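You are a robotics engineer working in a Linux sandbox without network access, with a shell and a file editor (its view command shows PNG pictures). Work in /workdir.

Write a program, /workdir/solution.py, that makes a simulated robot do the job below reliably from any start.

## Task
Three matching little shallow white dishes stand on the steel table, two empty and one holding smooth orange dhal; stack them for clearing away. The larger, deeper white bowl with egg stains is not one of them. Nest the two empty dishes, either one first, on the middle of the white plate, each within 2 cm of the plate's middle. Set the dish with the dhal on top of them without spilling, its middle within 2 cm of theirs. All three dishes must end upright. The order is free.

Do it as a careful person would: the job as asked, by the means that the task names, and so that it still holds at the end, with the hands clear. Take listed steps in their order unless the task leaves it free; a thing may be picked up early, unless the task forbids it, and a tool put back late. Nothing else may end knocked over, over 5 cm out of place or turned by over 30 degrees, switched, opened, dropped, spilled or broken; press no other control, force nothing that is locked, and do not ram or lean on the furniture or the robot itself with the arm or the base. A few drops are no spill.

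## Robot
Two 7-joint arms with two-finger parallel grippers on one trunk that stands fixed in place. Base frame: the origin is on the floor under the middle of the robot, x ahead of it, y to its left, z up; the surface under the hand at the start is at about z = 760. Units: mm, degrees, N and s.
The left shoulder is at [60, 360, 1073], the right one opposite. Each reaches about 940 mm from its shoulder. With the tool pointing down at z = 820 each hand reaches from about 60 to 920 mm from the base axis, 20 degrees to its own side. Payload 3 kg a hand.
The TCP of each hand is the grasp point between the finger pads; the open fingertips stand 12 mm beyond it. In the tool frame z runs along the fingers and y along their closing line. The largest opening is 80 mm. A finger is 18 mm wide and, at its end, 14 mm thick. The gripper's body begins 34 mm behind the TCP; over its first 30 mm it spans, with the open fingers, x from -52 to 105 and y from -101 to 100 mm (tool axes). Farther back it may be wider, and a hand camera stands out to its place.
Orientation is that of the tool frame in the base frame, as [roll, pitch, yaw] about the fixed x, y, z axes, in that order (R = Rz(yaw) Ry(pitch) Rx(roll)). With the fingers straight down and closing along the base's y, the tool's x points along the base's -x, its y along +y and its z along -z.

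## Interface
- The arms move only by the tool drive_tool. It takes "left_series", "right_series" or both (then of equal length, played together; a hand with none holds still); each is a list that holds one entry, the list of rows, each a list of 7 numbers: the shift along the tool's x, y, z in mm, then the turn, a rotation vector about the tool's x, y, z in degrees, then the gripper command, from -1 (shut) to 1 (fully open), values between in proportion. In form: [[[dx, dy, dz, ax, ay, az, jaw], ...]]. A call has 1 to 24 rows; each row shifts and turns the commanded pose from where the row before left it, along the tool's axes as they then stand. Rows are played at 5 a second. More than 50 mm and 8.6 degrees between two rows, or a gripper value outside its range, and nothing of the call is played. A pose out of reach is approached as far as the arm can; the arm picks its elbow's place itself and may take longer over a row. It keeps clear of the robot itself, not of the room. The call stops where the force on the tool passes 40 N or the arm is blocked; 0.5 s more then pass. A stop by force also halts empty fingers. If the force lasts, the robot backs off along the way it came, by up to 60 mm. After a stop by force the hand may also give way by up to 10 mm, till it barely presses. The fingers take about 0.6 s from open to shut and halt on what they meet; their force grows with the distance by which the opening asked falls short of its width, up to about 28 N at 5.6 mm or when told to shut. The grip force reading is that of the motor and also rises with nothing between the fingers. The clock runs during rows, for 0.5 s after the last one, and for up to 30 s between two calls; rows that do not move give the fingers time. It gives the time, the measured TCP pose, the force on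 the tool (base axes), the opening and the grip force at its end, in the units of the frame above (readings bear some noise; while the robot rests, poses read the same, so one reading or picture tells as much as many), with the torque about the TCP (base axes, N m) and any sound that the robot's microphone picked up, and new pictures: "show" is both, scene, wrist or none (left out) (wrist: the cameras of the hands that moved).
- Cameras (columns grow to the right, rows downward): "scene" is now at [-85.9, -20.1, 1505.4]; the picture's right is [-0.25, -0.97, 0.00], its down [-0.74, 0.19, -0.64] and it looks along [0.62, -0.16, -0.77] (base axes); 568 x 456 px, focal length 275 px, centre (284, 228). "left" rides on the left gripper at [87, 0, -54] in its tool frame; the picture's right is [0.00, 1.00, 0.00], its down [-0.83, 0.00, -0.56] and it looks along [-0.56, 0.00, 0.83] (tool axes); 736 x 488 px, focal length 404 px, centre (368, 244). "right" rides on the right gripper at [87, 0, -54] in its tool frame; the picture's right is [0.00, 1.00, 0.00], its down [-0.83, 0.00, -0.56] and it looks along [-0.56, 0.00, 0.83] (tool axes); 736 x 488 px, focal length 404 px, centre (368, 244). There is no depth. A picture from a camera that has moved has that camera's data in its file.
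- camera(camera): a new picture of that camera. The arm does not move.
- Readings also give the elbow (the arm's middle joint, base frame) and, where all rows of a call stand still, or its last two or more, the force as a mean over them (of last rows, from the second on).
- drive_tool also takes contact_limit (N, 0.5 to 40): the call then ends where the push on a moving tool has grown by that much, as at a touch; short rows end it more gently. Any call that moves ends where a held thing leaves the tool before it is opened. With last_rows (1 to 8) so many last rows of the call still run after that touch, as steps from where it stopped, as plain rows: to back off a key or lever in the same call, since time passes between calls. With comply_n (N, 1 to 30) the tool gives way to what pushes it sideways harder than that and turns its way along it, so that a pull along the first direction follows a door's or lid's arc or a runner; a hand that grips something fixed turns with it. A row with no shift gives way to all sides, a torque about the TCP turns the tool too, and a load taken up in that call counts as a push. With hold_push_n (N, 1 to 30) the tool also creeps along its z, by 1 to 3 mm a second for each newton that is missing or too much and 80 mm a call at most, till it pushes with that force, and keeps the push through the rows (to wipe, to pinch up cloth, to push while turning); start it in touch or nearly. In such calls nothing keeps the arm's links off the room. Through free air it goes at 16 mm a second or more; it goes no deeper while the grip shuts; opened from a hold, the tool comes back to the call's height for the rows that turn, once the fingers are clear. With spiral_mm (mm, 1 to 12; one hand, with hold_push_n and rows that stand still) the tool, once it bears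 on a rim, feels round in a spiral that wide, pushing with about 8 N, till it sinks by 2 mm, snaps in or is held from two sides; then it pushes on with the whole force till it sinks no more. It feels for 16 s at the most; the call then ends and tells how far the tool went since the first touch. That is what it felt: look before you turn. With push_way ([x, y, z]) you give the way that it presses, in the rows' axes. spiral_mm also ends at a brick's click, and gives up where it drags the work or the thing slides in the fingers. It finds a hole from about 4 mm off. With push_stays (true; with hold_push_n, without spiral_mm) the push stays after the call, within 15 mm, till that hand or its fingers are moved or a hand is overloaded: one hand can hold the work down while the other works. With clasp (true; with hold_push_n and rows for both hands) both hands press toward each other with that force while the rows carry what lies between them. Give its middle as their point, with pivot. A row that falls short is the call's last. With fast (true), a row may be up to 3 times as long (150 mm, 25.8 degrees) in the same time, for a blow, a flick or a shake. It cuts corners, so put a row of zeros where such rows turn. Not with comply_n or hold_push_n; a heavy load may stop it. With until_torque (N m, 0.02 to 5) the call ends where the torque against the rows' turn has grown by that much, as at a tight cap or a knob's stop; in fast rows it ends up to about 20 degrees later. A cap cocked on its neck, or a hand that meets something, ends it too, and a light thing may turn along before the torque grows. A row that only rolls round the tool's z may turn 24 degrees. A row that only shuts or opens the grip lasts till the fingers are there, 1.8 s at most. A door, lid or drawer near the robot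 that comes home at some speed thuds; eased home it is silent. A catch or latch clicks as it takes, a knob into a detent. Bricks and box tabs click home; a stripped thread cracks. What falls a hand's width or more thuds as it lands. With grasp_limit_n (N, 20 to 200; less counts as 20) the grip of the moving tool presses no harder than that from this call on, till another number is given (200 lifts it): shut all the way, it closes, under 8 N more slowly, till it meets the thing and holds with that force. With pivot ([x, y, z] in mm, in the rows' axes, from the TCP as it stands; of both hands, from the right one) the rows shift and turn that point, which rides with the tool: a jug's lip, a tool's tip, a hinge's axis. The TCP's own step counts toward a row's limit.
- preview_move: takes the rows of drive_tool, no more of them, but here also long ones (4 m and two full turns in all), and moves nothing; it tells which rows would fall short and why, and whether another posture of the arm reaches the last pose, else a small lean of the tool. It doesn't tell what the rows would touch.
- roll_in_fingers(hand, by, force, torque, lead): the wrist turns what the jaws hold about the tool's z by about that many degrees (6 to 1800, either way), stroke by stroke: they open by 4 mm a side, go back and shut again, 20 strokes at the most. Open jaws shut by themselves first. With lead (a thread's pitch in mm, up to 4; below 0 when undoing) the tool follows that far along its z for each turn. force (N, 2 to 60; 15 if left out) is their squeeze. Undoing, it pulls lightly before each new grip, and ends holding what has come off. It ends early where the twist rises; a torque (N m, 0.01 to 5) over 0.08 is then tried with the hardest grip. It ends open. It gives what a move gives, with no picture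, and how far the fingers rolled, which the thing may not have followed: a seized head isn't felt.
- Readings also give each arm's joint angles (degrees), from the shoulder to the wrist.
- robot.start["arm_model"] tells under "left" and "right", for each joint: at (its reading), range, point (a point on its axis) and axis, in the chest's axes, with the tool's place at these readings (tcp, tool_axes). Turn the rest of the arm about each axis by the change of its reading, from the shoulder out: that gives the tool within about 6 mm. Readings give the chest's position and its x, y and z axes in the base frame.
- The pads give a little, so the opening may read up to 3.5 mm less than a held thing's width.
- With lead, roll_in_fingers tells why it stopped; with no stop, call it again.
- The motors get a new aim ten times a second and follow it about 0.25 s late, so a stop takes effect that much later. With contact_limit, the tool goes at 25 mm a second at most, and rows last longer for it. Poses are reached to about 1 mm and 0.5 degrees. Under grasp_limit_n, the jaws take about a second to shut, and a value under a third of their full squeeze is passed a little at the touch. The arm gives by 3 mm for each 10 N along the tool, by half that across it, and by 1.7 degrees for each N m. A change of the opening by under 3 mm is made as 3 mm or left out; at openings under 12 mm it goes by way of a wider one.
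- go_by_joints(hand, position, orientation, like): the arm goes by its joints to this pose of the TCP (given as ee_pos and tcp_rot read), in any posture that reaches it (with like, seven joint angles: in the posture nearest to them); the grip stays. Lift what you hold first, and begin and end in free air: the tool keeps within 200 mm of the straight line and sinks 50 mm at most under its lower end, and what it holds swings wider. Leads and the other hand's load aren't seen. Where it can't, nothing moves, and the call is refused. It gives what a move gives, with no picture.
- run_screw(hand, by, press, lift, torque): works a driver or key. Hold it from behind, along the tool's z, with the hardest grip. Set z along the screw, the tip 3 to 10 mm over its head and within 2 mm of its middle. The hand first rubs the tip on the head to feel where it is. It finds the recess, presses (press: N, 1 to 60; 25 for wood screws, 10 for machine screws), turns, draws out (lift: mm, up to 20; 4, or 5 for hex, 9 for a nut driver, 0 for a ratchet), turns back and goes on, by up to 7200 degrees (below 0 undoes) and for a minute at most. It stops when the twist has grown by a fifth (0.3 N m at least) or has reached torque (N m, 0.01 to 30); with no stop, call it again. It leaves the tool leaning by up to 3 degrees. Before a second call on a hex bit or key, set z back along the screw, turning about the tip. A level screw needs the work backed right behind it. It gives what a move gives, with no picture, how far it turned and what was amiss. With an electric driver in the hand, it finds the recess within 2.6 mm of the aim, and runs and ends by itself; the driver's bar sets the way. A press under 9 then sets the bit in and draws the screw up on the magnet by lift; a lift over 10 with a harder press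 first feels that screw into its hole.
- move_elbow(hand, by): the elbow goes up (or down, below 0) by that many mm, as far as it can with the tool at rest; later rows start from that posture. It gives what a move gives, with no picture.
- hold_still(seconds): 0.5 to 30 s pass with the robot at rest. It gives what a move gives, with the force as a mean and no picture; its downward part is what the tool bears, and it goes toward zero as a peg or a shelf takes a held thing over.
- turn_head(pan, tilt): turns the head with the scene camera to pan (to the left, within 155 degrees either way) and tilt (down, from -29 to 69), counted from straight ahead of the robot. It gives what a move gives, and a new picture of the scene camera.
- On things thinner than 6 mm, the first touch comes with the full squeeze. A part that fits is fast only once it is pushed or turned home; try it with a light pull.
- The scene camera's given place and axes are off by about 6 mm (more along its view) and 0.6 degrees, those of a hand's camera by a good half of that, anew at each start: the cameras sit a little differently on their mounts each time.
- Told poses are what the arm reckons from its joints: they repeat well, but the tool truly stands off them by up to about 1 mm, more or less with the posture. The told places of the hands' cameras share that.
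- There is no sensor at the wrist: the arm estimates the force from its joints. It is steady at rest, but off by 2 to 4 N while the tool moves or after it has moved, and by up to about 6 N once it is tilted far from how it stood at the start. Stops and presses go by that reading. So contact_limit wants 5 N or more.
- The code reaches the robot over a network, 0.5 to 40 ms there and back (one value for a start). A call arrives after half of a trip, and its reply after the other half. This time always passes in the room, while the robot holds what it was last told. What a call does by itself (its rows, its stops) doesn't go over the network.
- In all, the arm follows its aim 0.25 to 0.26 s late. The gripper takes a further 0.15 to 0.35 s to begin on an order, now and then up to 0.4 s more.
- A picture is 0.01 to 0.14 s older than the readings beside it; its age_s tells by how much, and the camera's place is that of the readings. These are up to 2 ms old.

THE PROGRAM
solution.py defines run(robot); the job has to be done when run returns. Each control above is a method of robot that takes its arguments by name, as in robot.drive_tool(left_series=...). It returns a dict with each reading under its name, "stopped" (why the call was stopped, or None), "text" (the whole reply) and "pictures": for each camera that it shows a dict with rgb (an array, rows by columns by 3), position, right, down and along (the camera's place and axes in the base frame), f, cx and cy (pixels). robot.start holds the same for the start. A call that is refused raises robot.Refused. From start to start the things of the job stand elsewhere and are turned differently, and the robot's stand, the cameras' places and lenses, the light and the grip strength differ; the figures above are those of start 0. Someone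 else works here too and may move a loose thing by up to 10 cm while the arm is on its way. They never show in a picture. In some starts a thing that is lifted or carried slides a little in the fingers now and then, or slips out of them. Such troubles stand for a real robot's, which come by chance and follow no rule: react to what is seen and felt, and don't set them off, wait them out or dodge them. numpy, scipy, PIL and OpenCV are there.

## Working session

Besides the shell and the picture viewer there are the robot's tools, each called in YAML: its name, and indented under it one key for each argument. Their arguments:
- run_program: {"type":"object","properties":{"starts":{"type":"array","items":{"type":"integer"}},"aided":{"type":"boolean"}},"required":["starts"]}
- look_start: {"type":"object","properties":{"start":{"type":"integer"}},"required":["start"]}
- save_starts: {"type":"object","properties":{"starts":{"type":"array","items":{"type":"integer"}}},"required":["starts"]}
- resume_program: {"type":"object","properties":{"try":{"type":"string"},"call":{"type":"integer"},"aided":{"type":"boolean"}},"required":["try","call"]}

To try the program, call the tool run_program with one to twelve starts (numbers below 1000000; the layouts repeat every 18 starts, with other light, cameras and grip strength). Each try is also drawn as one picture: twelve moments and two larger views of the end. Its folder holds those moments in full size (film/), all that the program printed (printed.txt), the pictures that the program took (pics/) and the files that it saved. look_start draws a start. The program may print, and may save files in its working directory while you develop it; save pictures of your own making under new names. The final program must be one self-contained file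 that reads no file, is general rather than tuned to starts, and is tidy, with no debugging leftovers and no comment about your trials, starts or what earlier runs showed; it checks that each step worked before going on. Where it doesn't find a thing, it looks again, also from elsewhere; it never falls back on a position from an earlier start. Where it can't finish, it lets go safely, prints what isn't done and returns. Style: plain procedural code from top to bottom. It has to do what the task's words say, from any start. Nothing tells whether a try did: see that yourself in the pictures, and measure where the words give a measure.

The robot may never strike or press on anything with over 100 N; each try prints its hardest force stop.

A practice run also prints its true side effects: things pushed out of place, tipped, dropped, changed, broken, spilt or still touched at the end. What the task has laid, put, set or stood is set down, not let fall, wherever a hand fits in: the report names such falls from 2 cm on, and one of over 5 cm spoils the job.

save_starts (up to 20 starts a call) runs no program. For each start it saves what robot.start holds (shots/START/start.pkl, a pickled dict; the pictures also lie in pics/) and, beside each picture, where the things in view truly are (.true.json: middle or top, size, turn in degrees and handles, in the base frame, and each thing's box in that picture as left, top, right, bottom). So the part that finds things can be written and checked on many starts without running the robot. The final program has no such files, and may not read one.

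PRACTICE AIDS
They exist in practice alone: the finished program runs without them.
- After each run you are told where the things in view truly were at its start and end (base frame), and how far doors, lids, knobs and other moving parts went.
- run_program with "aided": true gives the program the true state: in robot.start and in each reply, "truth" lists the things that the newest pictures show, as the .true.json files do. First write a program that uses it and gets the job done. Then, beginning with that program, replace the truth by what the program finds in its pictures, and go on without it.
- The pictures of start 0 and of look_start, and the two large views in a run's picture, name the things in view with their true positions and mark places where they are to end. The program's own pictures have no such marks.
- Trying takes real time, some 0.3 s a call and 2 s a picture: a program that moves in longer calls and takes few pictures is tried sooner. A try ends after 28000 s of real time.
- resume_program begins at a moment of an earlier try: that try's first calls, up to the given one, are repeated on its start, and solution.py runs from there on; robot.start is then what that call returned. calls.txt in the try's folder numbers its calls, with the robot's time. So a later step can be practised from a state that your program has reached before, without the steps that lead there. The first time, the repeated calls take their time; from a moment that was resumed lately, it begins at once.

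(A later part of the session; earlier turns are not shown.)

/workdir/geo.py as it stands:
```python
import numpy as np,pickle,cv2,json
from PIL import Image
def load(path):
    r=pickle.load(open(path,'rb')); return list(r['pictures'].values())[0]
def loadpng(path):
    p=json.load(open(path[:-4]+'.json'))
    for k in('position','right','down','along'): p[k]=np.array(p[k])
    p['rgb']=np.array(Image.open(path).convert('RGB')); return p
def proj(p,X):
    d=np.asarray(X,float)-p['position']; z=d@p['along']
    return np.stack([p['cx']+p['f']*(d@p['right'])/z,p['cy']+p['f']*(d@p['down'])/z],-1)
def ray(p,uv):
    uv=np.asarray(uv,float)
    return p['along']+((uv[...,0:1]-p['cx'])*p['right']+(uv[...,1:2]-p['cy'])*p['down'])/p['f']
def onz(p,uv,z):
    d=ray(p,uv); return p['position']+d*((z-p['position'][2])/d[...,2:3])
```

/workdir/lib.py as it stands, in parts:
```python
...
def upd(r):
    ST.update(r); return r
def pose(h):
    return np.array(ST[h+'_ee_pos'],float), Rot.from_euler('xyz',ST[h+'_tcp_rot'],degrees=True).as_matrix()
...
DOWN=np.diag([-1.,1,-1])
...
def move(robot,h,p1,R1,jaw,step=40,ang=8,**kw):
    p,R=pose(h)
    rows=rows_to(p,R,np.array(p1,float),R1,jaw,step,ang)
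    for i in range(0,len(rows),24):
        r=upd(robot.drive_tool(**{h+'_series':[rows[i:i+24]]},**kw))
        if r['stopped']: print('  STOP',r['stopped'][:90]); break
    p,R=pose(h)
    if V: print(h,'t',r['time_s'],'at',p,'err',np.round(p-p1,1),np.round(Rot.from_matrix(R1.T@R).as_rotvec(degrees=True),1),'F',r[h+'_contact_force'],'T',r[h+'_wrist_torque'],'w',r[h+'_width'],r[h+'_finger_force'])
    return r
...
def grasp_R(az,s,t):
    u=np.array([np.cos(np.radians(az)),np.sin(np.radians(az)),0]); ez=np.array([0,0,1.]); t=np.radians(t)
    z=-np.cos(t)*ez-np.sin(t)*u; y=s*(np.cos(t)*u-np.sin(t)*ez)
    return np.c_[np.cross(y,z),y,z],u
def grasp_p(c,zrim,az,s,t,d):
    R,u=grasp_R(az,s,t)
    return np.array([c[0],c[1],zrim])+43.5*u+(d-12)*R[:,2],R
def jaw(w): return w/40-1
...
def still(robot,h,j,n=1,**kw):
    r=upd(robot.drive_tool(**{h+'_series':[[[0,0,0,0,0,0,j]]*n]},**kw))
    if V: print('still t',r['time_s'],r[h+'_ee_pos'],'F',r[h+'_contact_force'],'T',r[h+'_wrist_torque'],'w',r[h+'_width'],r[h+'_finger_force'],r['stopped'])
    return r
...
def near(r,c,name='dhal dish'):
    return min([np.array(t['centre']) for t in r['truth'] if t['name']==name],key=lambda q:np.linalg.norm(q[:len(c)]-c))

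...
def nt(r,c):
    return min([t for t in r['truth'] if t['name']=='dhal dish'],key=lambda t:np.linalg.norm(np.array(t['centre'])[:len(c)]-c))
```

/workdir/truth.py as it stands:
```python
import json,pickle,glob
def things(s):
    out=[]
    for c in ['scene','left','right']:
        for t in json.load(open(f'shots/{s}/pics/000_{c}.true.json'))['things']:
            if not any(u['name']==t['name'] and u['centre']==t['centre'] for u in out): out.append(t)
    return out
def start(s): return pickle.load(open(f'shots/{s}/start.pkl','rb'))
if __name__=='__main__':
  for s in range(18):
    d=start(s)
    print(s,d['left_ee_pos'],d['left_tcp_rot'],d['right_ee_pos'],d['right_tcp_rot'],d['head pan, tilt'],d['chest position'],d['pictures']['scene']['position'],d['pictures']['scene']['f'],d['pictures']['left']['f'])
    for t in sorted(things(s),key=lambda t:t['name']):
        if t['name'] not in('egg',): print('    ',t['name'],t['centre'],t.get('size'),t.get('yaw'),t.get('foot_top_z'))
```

View /workdir/runs/007_start1/film.png

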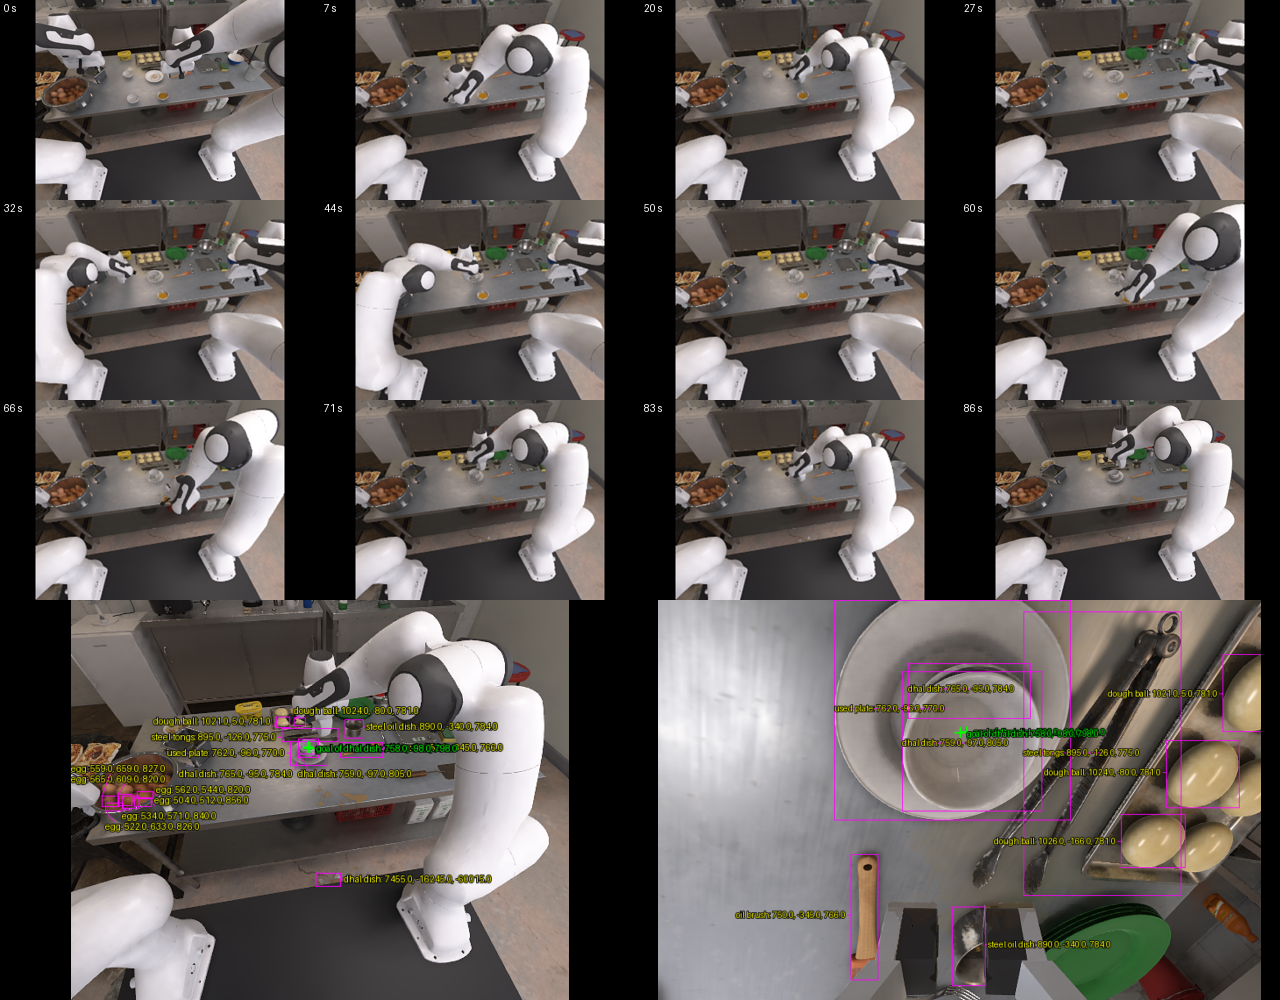

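```bash
cd /workdir; ls -la --time-style=full-iso runs/ | tail -8
```

```text
drwxr-xr-x  4 agent agent 4096 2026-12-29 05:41:26.462590349 +0000 002_start0
drwxr-xr-x  4 agent agent 4096 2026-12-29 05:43:49.650597194 +0000 003_start0
drwxr-xr-x  4 agent agent 4096 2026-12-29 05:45:31.390602058 +0000 004_start0
drwxr-xr-x  4 agent agent 4096 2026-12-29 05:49:16.166612804 +0000 005_start0
drwxr-xr-x  4 agent agent 4096 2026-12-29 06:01:15.222647179 +0000 006_start0
drwxr-xr-x  4 agent agent 4096 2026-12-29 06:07:43.618665747 +0000 007_start1
drwxr-xr-x  4 agent agent 4096 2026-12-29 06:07:55.558666318 +0000 007_start2
drwxr-xr-x  4 agent agent 4096 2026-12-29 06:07:42.854665711 +0000 007_start9
```

```bash
cd /workdir; cat > exp6.py <<'E'
def sq(q): return f"{[int(v) for v in q['centre']]}/{q['tilt']}"
def trial(robot,h,c,home,s,t,d,a,step):
    for i in range(2):
        p,R=grasp_p(c,796,a,s,t,d)
        r=move(robot,h,p+[0,0,50],R,jaw(22)); c=near(r,c)[:2]
    p,R=grasp_p(c,796,a,s,t,d)
    move(robot,h,p,R,jaw(22),step=15)
    r=still(robot,h,-1,3)
    o=f'd{d} step{step} w{r[h+"_width"]}:'
    p2,_=grasp_p(home,796,a,s,t,d)
    for nm,P,st in (('up',p+[0,0,68],step),('go',p2+[0,70,68],12),('back',p2+[0,0,68],12),('dn',p2,12)):
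        r=move(robot,h,P,R,-1,step=st)
        here=pose(h)[0]-43.5*grasp_R(a,s,t)[1]
        q=nt(r,here[:2])
        o+=f' {nm}:{q["centre"][2]-778-(r[h+"_ee_pos"][2]-p[2]):.0f}/{q["tilt"]}'
        if r['stopped'] or r[h+'_width']<0.3:
            r=upd(robot.hold_still(seconds=1)); q=nt(r,here[:2])
            o+=f' LOST h{here[2]-p[2]:.0f} moved {np.round(np.array(q["centre"][:2])-here[:2])} z{q["centre"][2]} tilt{q["tilt"]}'; break
    print(o)
    r=still(robot,h,jaw(22),3)
    p,_=pose(h)
    r=move(robot,h,p+[0,0,50],R,jaw(22))
    return near(r,q['centre'][:2])[:2],q['tilt']
def run(robot):
    upd(robot.start)
    ds=[np.array(t['centre'][:2]) for t in robot.start['truth'] if t['name']=='dhal dish']
    c=min(ds,key=lambda c:c[1]); home=c.copy()
    move(robot,'left',[320,520,1060],DOWN,1)
    p,R=grasp_p(c,796,-90,-1,14,11); move(robot,'right',p+[0,0,130],R,jaw(22))
    for i in range(24):
        c,tl=trial(robot,'right',c,home,-1,14,[15,15,12][i%3],-90,[4,10][i%2])
        if tl>20: break
E
sed -i "s/if r\['stopped'\]: print('  STOP',r\['stopped'\]\[:90\]); break/if r['stopped']: break/" lib.py
cat lib.py exp6.py > solution.py
```

```text
(no output)
```

run_program:
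  starts: [0,18,13]
  aided: true

```text
start 0: the program ran to its end; ended at 354 s after 239 calls; force stops 0; side effects: spilled 4 ml or g; something was spilt; picture: runs/008_start0/film.png
truly, at the start (base frame, mm): dhal dish middle [843.0, 167.0, 778.0], turned -19.0 degrees; used plate middle [720.0, 0.0, 770.0], turned -91.0 degrees; dhal dish middle [542.0, 96.0, 778.0], turned 122.0 degrees; dhal dish middle [644.0, -267.0, 778.0], turned 105.0 degrees; dough crumb middle [670.0, 315.0, 761.0], turned -90.0 degrees; egg middle [504.0, 512.0, 856.0], turned 1.0 degrees; egg middle [562.0, 544.0, 820.0], turned 135.0 degrees; egg middle [533.0, 571.0, 840.0], turned -20.0 degrees; egg middle [627.0, 519.0, 786.0], turned -135.0 degrees; steel basin middle [603.0, 561.0, 822.0], turned -90.0 degrees; egg middle [678.0, 510.0, 785.0], turned 119.0 degrees; egg middle [603.0, 564.0, 786.0], turned 80.0 degrees; oil brush middle [750.0, -345.0, 766.0], turned -78.0 degrees; egg middle [658.0, 551.0, 785.0], turned 64.0 degrees; blue paper slip middle [786.0, 435.0, 760.0], its own corners [[779.0, 465.0, 760.0], [768.0, 409.0, 760.0], [793.0, 405.0, 760.0], [804.0, 461.0, 760.0]], 100% lying open; egg middle [565.0, 609.0, 820.0], turned -18.0 degrees
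truly, at the end (base frame, mm): dhal dish middle [843.0, 167.0, 778.0], turned -19.0 degrees; used plate middle [720.0, 0.0, 770.0], turned -91.0 degrees; dhal dish middle [542.0, 96.0, 778.0], turned 122.0 degrees; dhal dish middle [644.0, -268.0, 778.0], turned 149.0 degrees; oil brush middle [750.0, -345.0, 766.0], turned -78.0 degrees; steel oil dish middle [890.0, -340.0, 784.0], turned -90.0 degrees; steel turner middle [550.0, -600.0, 770.0], turned -90.0 degrees; egg middle [504.0, 512.0, 856.0], turned 1.0 degrees; fork middle [840.0, -480.0, 771.0], turned -2.0 degrees; egg middle [533.0, 571.0, 840.0], turned -20.0 degrees; steel tongs middle [895.0, -126.0, 775.0], turned -93.0 degrees; egg middle [522.0, 633.0, 826.0], turned 90.0 degrees; egg middle [562.0, 544.0, 820.0], turned 135.0 degrees; egg middle [565.0, 609.0, 820.0], turned -18.0 degrees; egg middle [558.0, 659.0, 827.0], turned 163.0 degrees; steel basin middle [603.0, 561.0, 822.0], turned -90.0 degrees
d15 step4 w3.0: up:0/1 go:1/1 back:0/0 dn:-0/0
d15 step10 w2.8: up:-1/0 go:0/1 back:-1/0 dn:-0/1
d12 step4 w2.5: up:0/0 go:0/0 back:0/1 dn:0/1
d15 step10 w2.5: up:-19/10 go:-19/10 back:-19/10 dn:1/17
d15 step4 w3.0: up:-0/1 go:-0/1 back:0/0 dn:0/0
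d12 step10 w2.5: up:-0/0 go:0/0 back:-0/0 dn:-0/1
d15 step4 w2.5: up:0/1 go:-1/0 back:0/0 dn:0/1
d15 step10 w3.2: up:0/0 go:0/0 back:0/0 dn:0/0
d12 step4 w3.0: up:-0/0 go:0/0 back:0/0 dn:0/0
d15 step10 w3.2: up:0/0 go:1/0 back:1/1 dn:1/0
d15 step4 w3.2: up:0/0 go:0/0 back:0/0 dn:0/0
d12 step10 w3.2: up:-0/0 go:0/0 back:-0/0 dn:0/0
d15 step4 w3.2: up:0/0 go:0/0 back:1/1 dn:-0/0
d15 step10 w3.0: up:-0/0 go:0/1 back:-0/0 dn:0/0
d12 step4 w3.0: up:-51/0 LOST h51 moved [ -6. -27.] z778.0 tilt0
d15 step10 w4.5: up:1/0 go:1/0 back:1/0 dn:0/1
d15 step4 w4.5: up:0/1 go:1/1 back:0/1 dn:1/1
d12 step10 w4.2: up:0/1 go:-1/1 back:-0/1 dn:-1/1
d15 step4 w3.8: up:1/1 go:1/1 back:1/1 dn:0/0
d15 step10 w3.5: up:0/1 go:1/1 back:1/0 dn:1/0
d12 step4 w3.5: up:-0/0 go:-58/14 LOST h68 moved [ -3. -50.] z778.0 tilt0
d15 step10 w4.2: up:0/0 go:1/0 back:0/0 dn:1/0
d15 step4 w4.2: up:-1/1 go:-1/1 back:-1/1 dn:-1/1
d12 step10 w4.0: up:0/0 go:1/0 back:1/0 dn:-0/0

start 18: the program ran to its end; ended at 21 s after 12 calls; force stops 0; side effects: none; picture: runs/008_start18/film.png
truly, at the start (base frame, mm): dhal dish middle [843.0, 167.0, 778.0], turned -19.0 degrees; used plate middle [720.0, 0.0, 770.0], turned -91.0 degrees; dhal dish middle [542.0, 96.0, 778.0], turned 122.0 degrees; dhal dish middle [644.0, -267.0, 778.0], turned 105.0 degrees; dough crumb middle [670.0, 315.0, 761.0], turned -90.0 degrees; egg middle [504.0, 512.0, 856.0], turned 1.0 degrees; egg middle [524.0, 493.0, 820.0], turned -7.0 degrees; dough crumb middle [691.0, 314.0, 761.0], turned -90.0 degrees; egg middle [641.0, 469.0, 785.0], turned 87.0 degrees; egg middle [599.0, 481.0, 785.0], turned 173.0 degrees; egg middle [552.0, 481.0, 785.0], turned -166.0 degrees; fried crumb middle [745.0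, 371.0, 761.0], turned -90.0 degrees; egg middle [562.0, 544.0, 820.0], turned 135.0 degrees; egg middle [627.0, 519.0, 786.0], turned -135.0 degrees; egg middle [579.0, 523.0, 785.0], turned 149.0 degrees; egg middle [678.0, 510.0, 785.0], turned 119.0 degrees
truly, at the end (base frame, mm): dhal dish middle [843.0, 167.0, 778.0], turned -19.0 degrees; used plate middle [720.0, 0.0, 770.0], turned -91.0 degrees; dhal dish middle [542.0, 96.0, 778.0], turned 122.0 degrees; dhal dish middle [645.0, -258.0, 778.0], turned 102.0 degrees; oil brush middle [750.0, -345.0, 766.0], turned -78.0 degrees; steel turner middle [550.0, -600.0, 770.0], turned -90.0 degrees; egg middle [504.0, 512.0, 856.0], turned 1.0 degrees; egg middle [534.0, 571.0, 840.0], turned -20.0 degrees; egg middle [524.0, 493.0, 820.0], turned -7.0 degrees; steel tongs middle [895.0, -126.0, 775.0], turned -93.0 degrees; egg middle [522.0, 633.0, 826.0], turned 90.0 degrees; egg middle [562.0, 544.0, 820.0], turned 135.0 degrees; egg middle [532.0, 528.0, 785.0], turned 104.0 degrees; egg middle [565.0, 609.0, 820.0], turned -18.0 degrees; egg middle [552.0, 481.0, 785.0], turned -166.0 degrees; egg middle [579.0, 523.0, 785.0], turned 149.0 degrees
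d15 step4 w3.4: up:-16/5 go:-16/5 back:-16/5 dn:5/23

start 13: the program ran to its end; ended at 362 s after 243 calls; force stops 1, the hardest at 40 N; side effects: none; picture: runs/008_start13/film.png
truly, at the start (base frame, mm): dhal dish middle [861.0, 60.0, 778.0], turned 101.0 degrees; used plate middle [730.0, -100.0, 770.0], turned -90.0 degrees; dhal dish middle [515.0, -63.0, 778.0], turned 89.0 degrees; dhal dish middle [545.0, -348.0, 778.0], turned -81.0 degrees; egg middle [522.0, 583.0, 826.0], turned 90.0 degrees; egg middle [499.0, 540.0, 823.0], turned -55.0 degrees; egg middle [504.0, 462.0, 856.0], turned 1.0 degrees; egg middle [533.0, 521.0, 840.0], turned -20.0 degrees; egg middle [558.0, 609.0, 827.0], turned 163.0 degrees; egg middle [499.0, 488.0, 817.0], turned 36.0 degrees; egg middle [565.0, 559.0, 820.0], turned -18.0 degrees; egg middle [610.0, 620.0, 838.0], turned -32.0 degrees; egg middle [542.0, 570.0, 785.0], turned -45.0 degrees; egg middle [562.0, 494.0, 820.0], turned 135.0 degrees; egg middle [610.0, 579.0, 822.0], turned 93.0 degrees; egg middle [555.0, 525.0, 785.0], turned 169.0 degrees
truly, at the end (base frame, mm): dhal dish middle [861.0, 60.0, 778.0], turned 101.0 degrees; used plate middle [730.0, -100.0, 770.0], turned -90.0 degrees; dhal dish middle [515.0, -63.0, 778.0], turned 89.0 degrees; dhal dish middle [546.0, -349.0, 778.0], turned -70.0 degrees; oil brush middle [750.0, -395.0, 766.0], turned -78.0 degrees; steel turner middle [550.0, -650.0, 770.0], turned -90.0 degrees; egg middle [504.0, 462.0, 856.0], turned 1.0 degrees; egg middle [499.0, 540.0, 823.0], turned -55.0 degrees; egg middle [499.0, 488.0, 817.0], turned 36.0 degrees; egg middle [533.0, 521.0, 840.0], turned -20.0 degrees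; egg middle [522.0, 583.0, 826.0], turned 90.0 degrees; egg middle [562.0, 494.0, 820.0], turned 135.0 degrees; egg middle [565.0, 559.0, 820.0], turned -18.0 degrees; egg middle [558.0, 609.0, 827.0], turned 163.0 degrees; egg middle [531.0, 478.0, 785.0], turned 104.0 degrees; steel oil dish middle [890.0, -390.0, 784.0], turned -90.0 degrees
d15 step4 w3.6: up:0/0 go:-0/1 back:-0/0 dn:-0/1
d15 step10 w3.2: up:1/1 go:0/1 back:0/1 dn:1/1
d12 step4 w3.2: up:1/0 go:1/0 back:1/0 dn:1/0
d15 step10 w3.2: up:-1/0 go:-0/0 back:-0/0 dn:0/1
d15 step4 w2.9: up:-0/0 go:-0/0 back:0/0 dn:1/1
d12 step10 w2.5: up:0/0 go:0/0 back:-0/1 dn:1/0
d15 step4 w2.9: up:0/0 go:1/0 back:1/0 dn:1/0
d15 step10 w2.9: up:0/0 go:0/0 back:-0/0 dn:-0/0
d12 step4 w2.5: up:-1/0 go:-0/0 back:0/0 dn:-1/0
d15 step10 w2.9: up:0/1 go:0/1 back:-0/1 dn:-0/1
d15 step4 w2.9: up:-0/0 go:-0/0 back:-0/0 dn:-0/0
d12 step10 w2.9: up:0/0 go:1/1 back:0/0 dn:0/1 LOST h-0 moved [ 0. -1.] z778.0 tilt1
d15 step4 w2.9: up:0/0 go:-1/0 back:0/0 dn:-0/1
d15 step10 w4.3: up:0/1 go:-0/1 back:0/1 dn:-0/1
d12 step4 w4.3: up:1/1 go:0/0 back:1/0 dn:0/1
d15 step10 w4.3: up:0/0 go:-0/0 back:0/0 dn:0/0
d15 step4 w4.3: up:1/1 go:0/1 back:1/0 dn:0/0
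d12 step10 w4.3: up:0/1 go:0/1 back:0/0 dn:-0/0
d15 step4 w4.3: up:0/1 go:-0/0 back:1/1 dn:-0/1
d15 step10 w4.3: up:-0/1 go:0/1 back:0/1 dn:-0/1
d12 step4 w4.3: up:0/0 go:-1/0 back:0/0 dn:-1/0
d15 step10 w4.3: up:0/1 go:-0/1 back:-0/0 dn:-1/0
d15 step4 w4.3: up:0/1 go:0/0 back:0/0 dn:0/0
d12 step10 w4.3: up:0/1 go:-1/1 back:-1/1 dn:-1/1
```

```bash
cd /workdir; python3 -c "
from geo import *
import truth
ims=[truth.start(s)['pictures'][c]['rgb'] for s,c in [(0,'left'),(5,'right'),(10,'left'),(15,'right')]]
out=Image.new('RGB',(1500,900))
a=cv2.resize(ims[0][350:488,40:240],None,fx=4,fy=4,interpolation=cv2.INTER_CUBIC)
for x in range(40,240,20): a[::8,(x-40)*4]=(255,0,0); cv2.putText(a,str(x),((x-40)*4,12),0,0.45,(255,255,0))
for y in range(360,488,20): a[(y-350)*4,::8]=(255,0,0); cv2.putText(a,str(y),(0,(y-350)*4),0,0.45,(255,255,0))
out.paste(Image.fromarray(a),(0,0))
for i in range(1,4): out.paste(Image.fromarray(ims[i][340:488,20:716]),(800,(i-1)*150))
p=truth.start(13)['pictures']['left']['rgb']; out.paste(Image.fromarray(p[60:]),(780,460))
p=truth.start(6)['pictures']['left']['rgb']; out.paste(Image.fromarray(p[150:]),(0,560))
out.save('m.png')
"
```

```text
(no output)
```

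View /workdir/m.png

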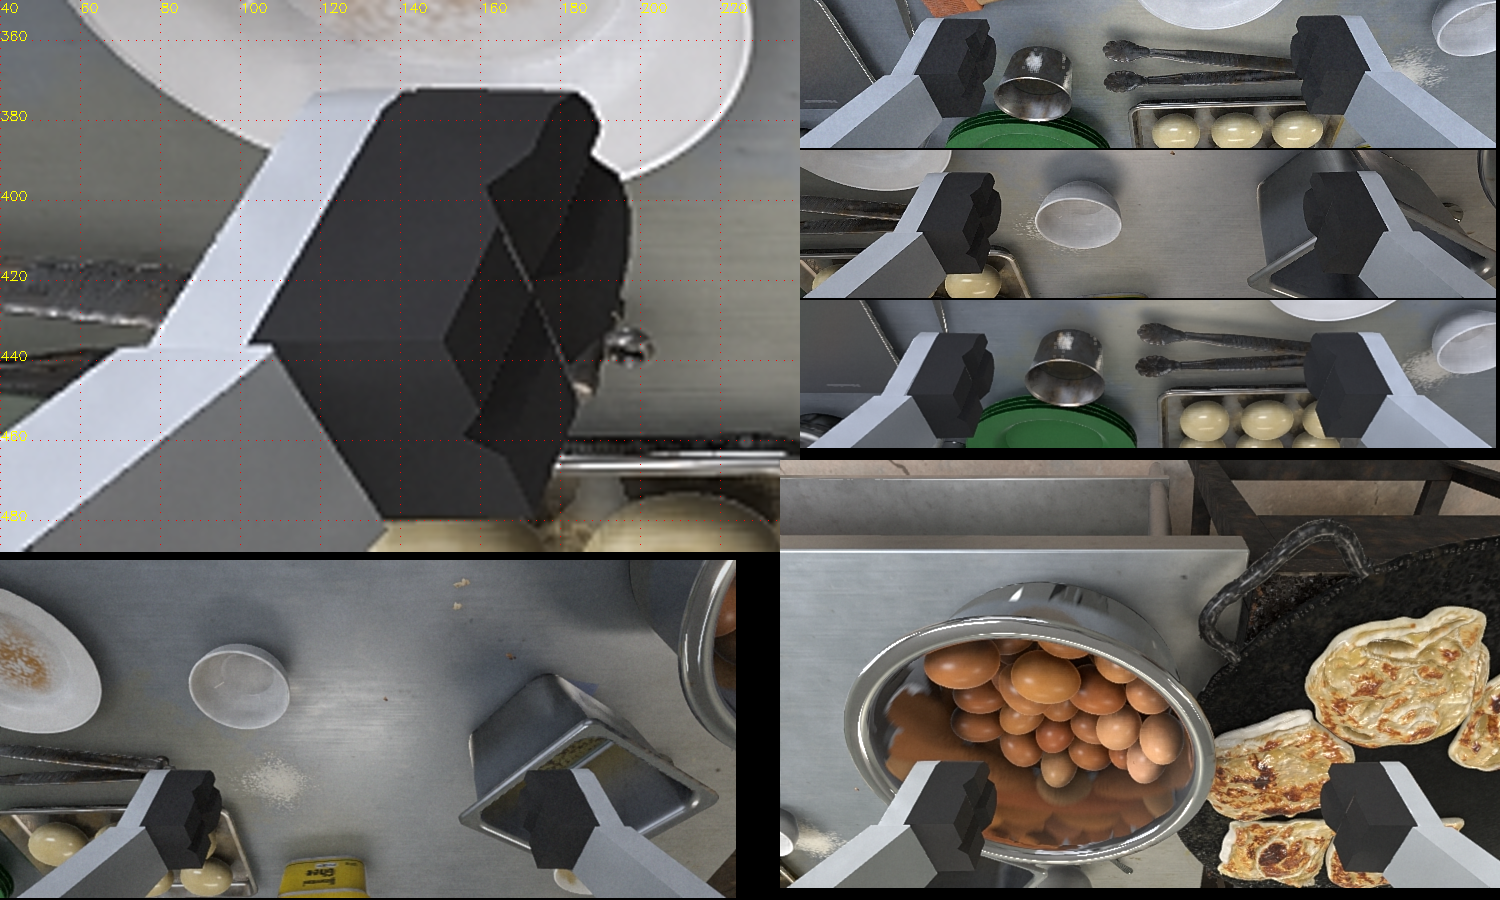

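save_starts:
  starts: [18,19,20,21,22,23,24,25,26,27,28,29,30,31,32,33,34,35]

```text
shots/18: start.pkl, pics/000_scene.true.json, pics/000_right.true.json, pics/000_left.true.json
shots/19: start.pkl, pics/000_scene.true.json, pics/000_right.true.json, pics/000_left.true.json
shots/20: start.pkl, pics/000_scene.true.json, pics/000_right.true.json, pics/000_left.true.json
shots/21: start.pkl, pics/000_scene.true.json, pics/000_right.true.json, pics/000_left.true.json
shots/22: start.pkl, pics/000_scene.true.json, pics/000_right.true.json, pics/000_left.true.json
shots/23: start.pkl, pics/000_scene.true.json, pics/000_right.true.json, pics/000_left.true.json
shots/24: start.pkl, pics/000_scene.true.json, pics/000_right.true.json, pics/000_left.true.json
shots/25: start.pkl, pics/000_scene.true.json, pics/000_right.true.json, pics/000_left.true.json
shots/26: start.pkl, pics/000_scene.true.json, pics/000_right.true.json, pics/000_left.true.json
shots/27: start.pkl, pics/000_scene.true.json, pics/000_right.true.json, pics/000_left.true.json
shots/28: start.pkl, pics/000_scene.true.json, pics/000_right.true.json, pics/000_left.true.json
shots/29: start.pkl, pics/000_scene.true.json, pics/000_right.true.json, pics/000_left.true.json
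shots/30: start.pkl, pics/000_scene.true.json, pics/000_right.true.json, pics/000_left.true.json
shots/31: start.pkl, pics/000_scene.true.json, pics/000_right.true.json, pics/000_left.true.json
shots/32: start.pkl, pics/000_scene.true.json, pics/000_right.true.json, pics/000_left.true.json
shots/33: start.pkl, pics/000_scene.true.json, pics/000_right.true.json, pics/000_left.true.json
shots/34: start.pkl, pics/000_scene.true.json, pics/000_right.true.json, pics/000_left.true.json
shots/35: start.pkl, pics/000_scene.true.json, pics/000_right.true.json, pics/000_left.true.json
```

save_starts:
  starts: [36,37,38,39,40,41,42,43,44,45,46,47,48,49,50,51,52,53]

```text
shots/36: start.pkl, pics/000_scene.true.json, pics/000_right.true.json, pics/000_left.true.json
shots/37: start.pkl, pics/000_scene.true.json, pics/000_right.true.json, pics/000_left.true.json
shots/38: start.pkl, pics/000_scene.true.json, pics/000_right.true.json, pics/000_left.true.json
shots/39: start.pkl, pics/000_scene.true.json, pics/000_right.true.json, pics/000_left.true.json
shots/40: start.pkl, pics/000_scene.true.json, pics/000_right.true.json, pics/000_left.true.json
shots/41: start.pkl, pics/000_scene.true.json, pics/000_right.true.json, pics/000_left.true.json
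shots/42: start.pkl, pics/000_scene.true.json, pics/000_right.true.json, pics/000_left.true.json
shots/43: start.pkl, pics/000_scene.true.json, pics/000_right.true.json, pics/000_left.true.json
shots/44: start.pkl, pics/000_scene.true.json, pics/000_right.true.json, pics/000_left.true.json
shots/45: start.pkl, pics/000_scene.true.json, pics/000_right.true.json, pics/000_left.true.json
shots/46: start.pkl, pics/000_scene.true.json, pics/000_right.true.json, pics/000_left.true.json
shots/47: start.pkl, pics/000_scene.true.json, pics/000_right.true.json, pics/000_left.true.json
shots/48: start.pkl, pics/000_scene.true.json, pics/000_right.true.json, pics/000_left.true.json
shots/49: start.pkl, pics/000_scene.true.json, pics/000_right.true.json, pics/000_left.true.json
shots/50: start.pkl, pics/000_scene.true.json, pics/000_right.true.json, pics/000_left.true.json
shots/51: start.pkl, pics/000_scene.true.json, pics/000_right.true.json, pics/000_left.true.json
shots/52: start.pkl, pics/000_scene.true.json, pics/000_right.true.json, pics/000_left.true.json
shots/53: start.pkl, pics/000_scene.true.json, pics/000_right.true.json, pics/000_left.true.json
```

```bash
cd /workdir; ls; ls runs; cat > fing.py <<'E'
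from geo import *
import truth
from scipy.ndimage import map_coordinates
from scipy.spatial.transform import Rotation as Rot
# locate the pad/carrier corner of both open fingers in every start picture
def lines(L,sg):
    # upper edge direction and lower edge direction in the picture
    best=None
    us,vs=np.meshgrid(np.arange(-45,46,1.),np.arange(-45,46,1.))
    c=np.array([368+sg*250,436.])
    tot=0
    for d,t0,t1 in ((np.array([-sg*34,-56.]),.1,.9),(np.array([-sg*30,45.]),.25,.8)):
        n=np.array([d[1],-d[0]])/np.hypot(*d); n*=np.sign(n[0]*sg)
        o=c+(np.array([-sg*4,0]) if d[1]>0 else 0)
        for t in np.linspace(t0,t1,10):
            q=o+t*d
            a=map_coordinates(L,[q[1]+vs+2*n[1],q[0]+us+2*n[0]],order=1,mode='nearest'); b=map_coordinates(L,[q[1]+vs-2*n[1],q[0]+us-2*n[0]],order=1,mode='nearest')
            tot=tot+np.minimum(a-b,1.2)
    tot=cv2.GaussianBlur(tot,(0,0),1.2)
    i=np.unravel_index(tot.argmax(),tot.shape)
    return c+[us[i],vs[i]],tot.max()
for s in range(0,54,3):
    d=truth.start(s)
    o=[]
    for h in('left','right'):
        p=d['pictures'][h]; L=np.log(p['rgb'].mean(2)+8)
        R=Rot.from_euler('xyz',d[h+'_tcp_rot'],degrees=True).as_matrix()
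        o+=[*lines(L,-1)[0],*lines(L,1)[0],'|',(R.T@(p['position']-d[h+'_ee_pos'])).round(1),(R.T@p['along']).round(4),p['f']]
    print(s,*o)
E
python3 fing.py
```

```text
exp1.py
exp2.py
exp3.py
exp4.py
exp5.py
exp6.py
geo.py
lib.py
m.png
m_scene0.png
m_scene1.png
m_scene2.png
mont.py
pics
runs
shots
solution.py
start0
truth.py
002_start0
003_start0
004_start0
005_start0
006_start0
007_start1
007_start2
007_start9
008_start0
008_start13
008_start18
0 101.0 434.0 601.0 434.0 | [ 87.1   0.5 -52.8] [-0.5623  0.001   0.8269] 404.2 121.0 425.0 602.0 426.0 | [ 85.9  -1.1 -53.8] [-0.5625  0.001   0.8268] 404.2
3 118.0 426.0 613.0 425.0 | [ 86.5   0.3 -52.9] [-5.623e-01 -6.000e-04  8.270e-01] 404.2 110.0 438.0 591.0 441.0 | [ 87.3  -0.5 -53.8] [-0.5627 -0.0024  0.8266] 404.2
6 137.0 415.0 602.0 416.0 | [ 86.4  -0.5 -52.8] [-5.602e-01  8.000e-04  8.283e-01] 404.2 137.0 425.0 606.0 424.0 | [ 86.7   0.9 -53.8] [-0.5603  0.      0.8283] 404.2
9 135.0 420.0 615.0 421.0 | [ 86.7   0.4 -53.2] [-0.5616  0.0027  0.8274] 404.2 130.0 406.0 595.0 403.0 | [ 86.6  -1.  -53.7] [-0.5623  0.0014  0.8269] 404.2
12 99.0 457.0 622.0 456.0 | [ 86.2   0.3 -52.6] [-0.5612 -0.001   0.8277] 404.2 109.0 427.0 601.0 423.0 | [ 87.7   0.2 -53.7] [-0.5613 -0.0016  0.8276] 404.2
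15 137.0 414.0 602.0 414.0 | [ 86.2   0.4 -52.6] [-0.5623 -0.001   0.827 ] 404.2 124.0 433.0 614.0 433.0 | [ 87.5  -0.6 -54. ] [-5.625e-01 -3.000e-04  8.269e-01] 404.2
18 127.0 407.0 605.0 407.0 | [ 86.7   0.3 -53.1] [-5.610e-01 -8.000e-04  8.278e-01] 404.2 109.0 420.0 606.0 420.0 | [ 86.7  -1.  -54.1] [-5.610e-01 -6.000e-04  8.279e-01] 404.2
21 137.0 419.0 604.0 417.0 | [ 86.2   0.  -53. ] [-5.622e-01  5.000e-04  8.270e-01] 404.2 125.0 450.0 626.0 452.0 | [ 87.3   0.6 -53.9] [-5.627e-01  3.000e-04  8.266e-01] 404.2
24 95.0 422.0 596.0 421.0 | [ 86.6   0.5 -52.8] [-5.624e-01 -2.000e-04  8.269e-01] 404.2 113.0 435.0 612.0 434.0 | [ 86.8  -1.  -53.6] [-5.630e-01 -8.000e-04  8.265e-01] 404.2
27 117.0 430.0 604.0 430.0 | [ 87.    0.5 -52.8] [-5.633e-01 -5.000e-04  8.262e-01] 404.2 130.0 424.0 605.0 425.0 | [ 86.1  -0.9 -53.8] [-5.633e-01  5.000e-04  8.263e-01] 404.2
30 114.0 438.0 634.0 438.0 | [ 86.2   0.4 -52.8] [-5.616e-01  2.000e-04  8.275e-01] 404.2 122.0 434.0 615.0 436.0 | [ 87.2  -1.  -53.7] [-0.5623  0.0009  0.827 ] 404.2
33 123.0 426.0 613.0 427.0 | [ 86.7   0.2 -53. ] [-5.603e-01 -1.000e-04  8.283e-01] 404.2 118.0 435.0 611.0 437.0 | [ 86.2  -0.3 -53.5] [-5.609e-01 -7.000e-04  8.278e-01] 404.2
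36 138.0 414.0 593.0 415.0 | [ 86.6  -0.  -52.8] [-0.5636 -0.0027  0.826 ] 404.2 120.0 439.0 611.0 441.0 | [ 86.8   0.8 -53.5] [-0.5635 -0.0016  0.8261] 404.2
39 111.0 443.0 622.0 444.0 | [ 86.9   0.1 -52.6] [-5.630e-01 -2.000e-04  8.266e-01] 404.2 111.0 437.0 610.0 438.0 | [ 86.2  -1.  -54.1] [-5.621e-01 -5.000e-04  8.271e-01] 404.2
42 120.0 417.0 612.0 417.0 | [ 86.   -0.3 -52.8] [-0.5613  0.0011  0.8277] 404.2 143.0 419.0 608.0 422.0 | [ 87.7   0.2 -54.1] [-0.5613  0.0009  0.8276] 404.2
45 120.0 421.0 623.0 420.0 | [ 86.2   0.6 -53.2] [-0.5626  0.0015  0.8267] 404.2 100.0 442.0 617.0 442.0 | [ 87.3  -0.3 -53.7] [-0.5622  0.0018  0.8271] 404.2
48 108.0 438.0 613.0 437.0 | [ 86.5  -0.4 -53. ] [-0.562   0.001   0.8272] 404.2 140.0 418.0 617.0 420.0 | [ 87.    0.9 -53.8] [-0.5624  0.0022  0.8269] 404.2
51 132.0 423.0 612.0 423.0 | [ 86.2   0.1 -52.9] [-5.622e-01  5.000e-04  8.269e-01] 404.2 129.0 420.0 633.0 421.0 | [ 87.7  -0.4 -53.9] [-5.625e-01 -5.000e-04  8.268e-01] 404.2
```

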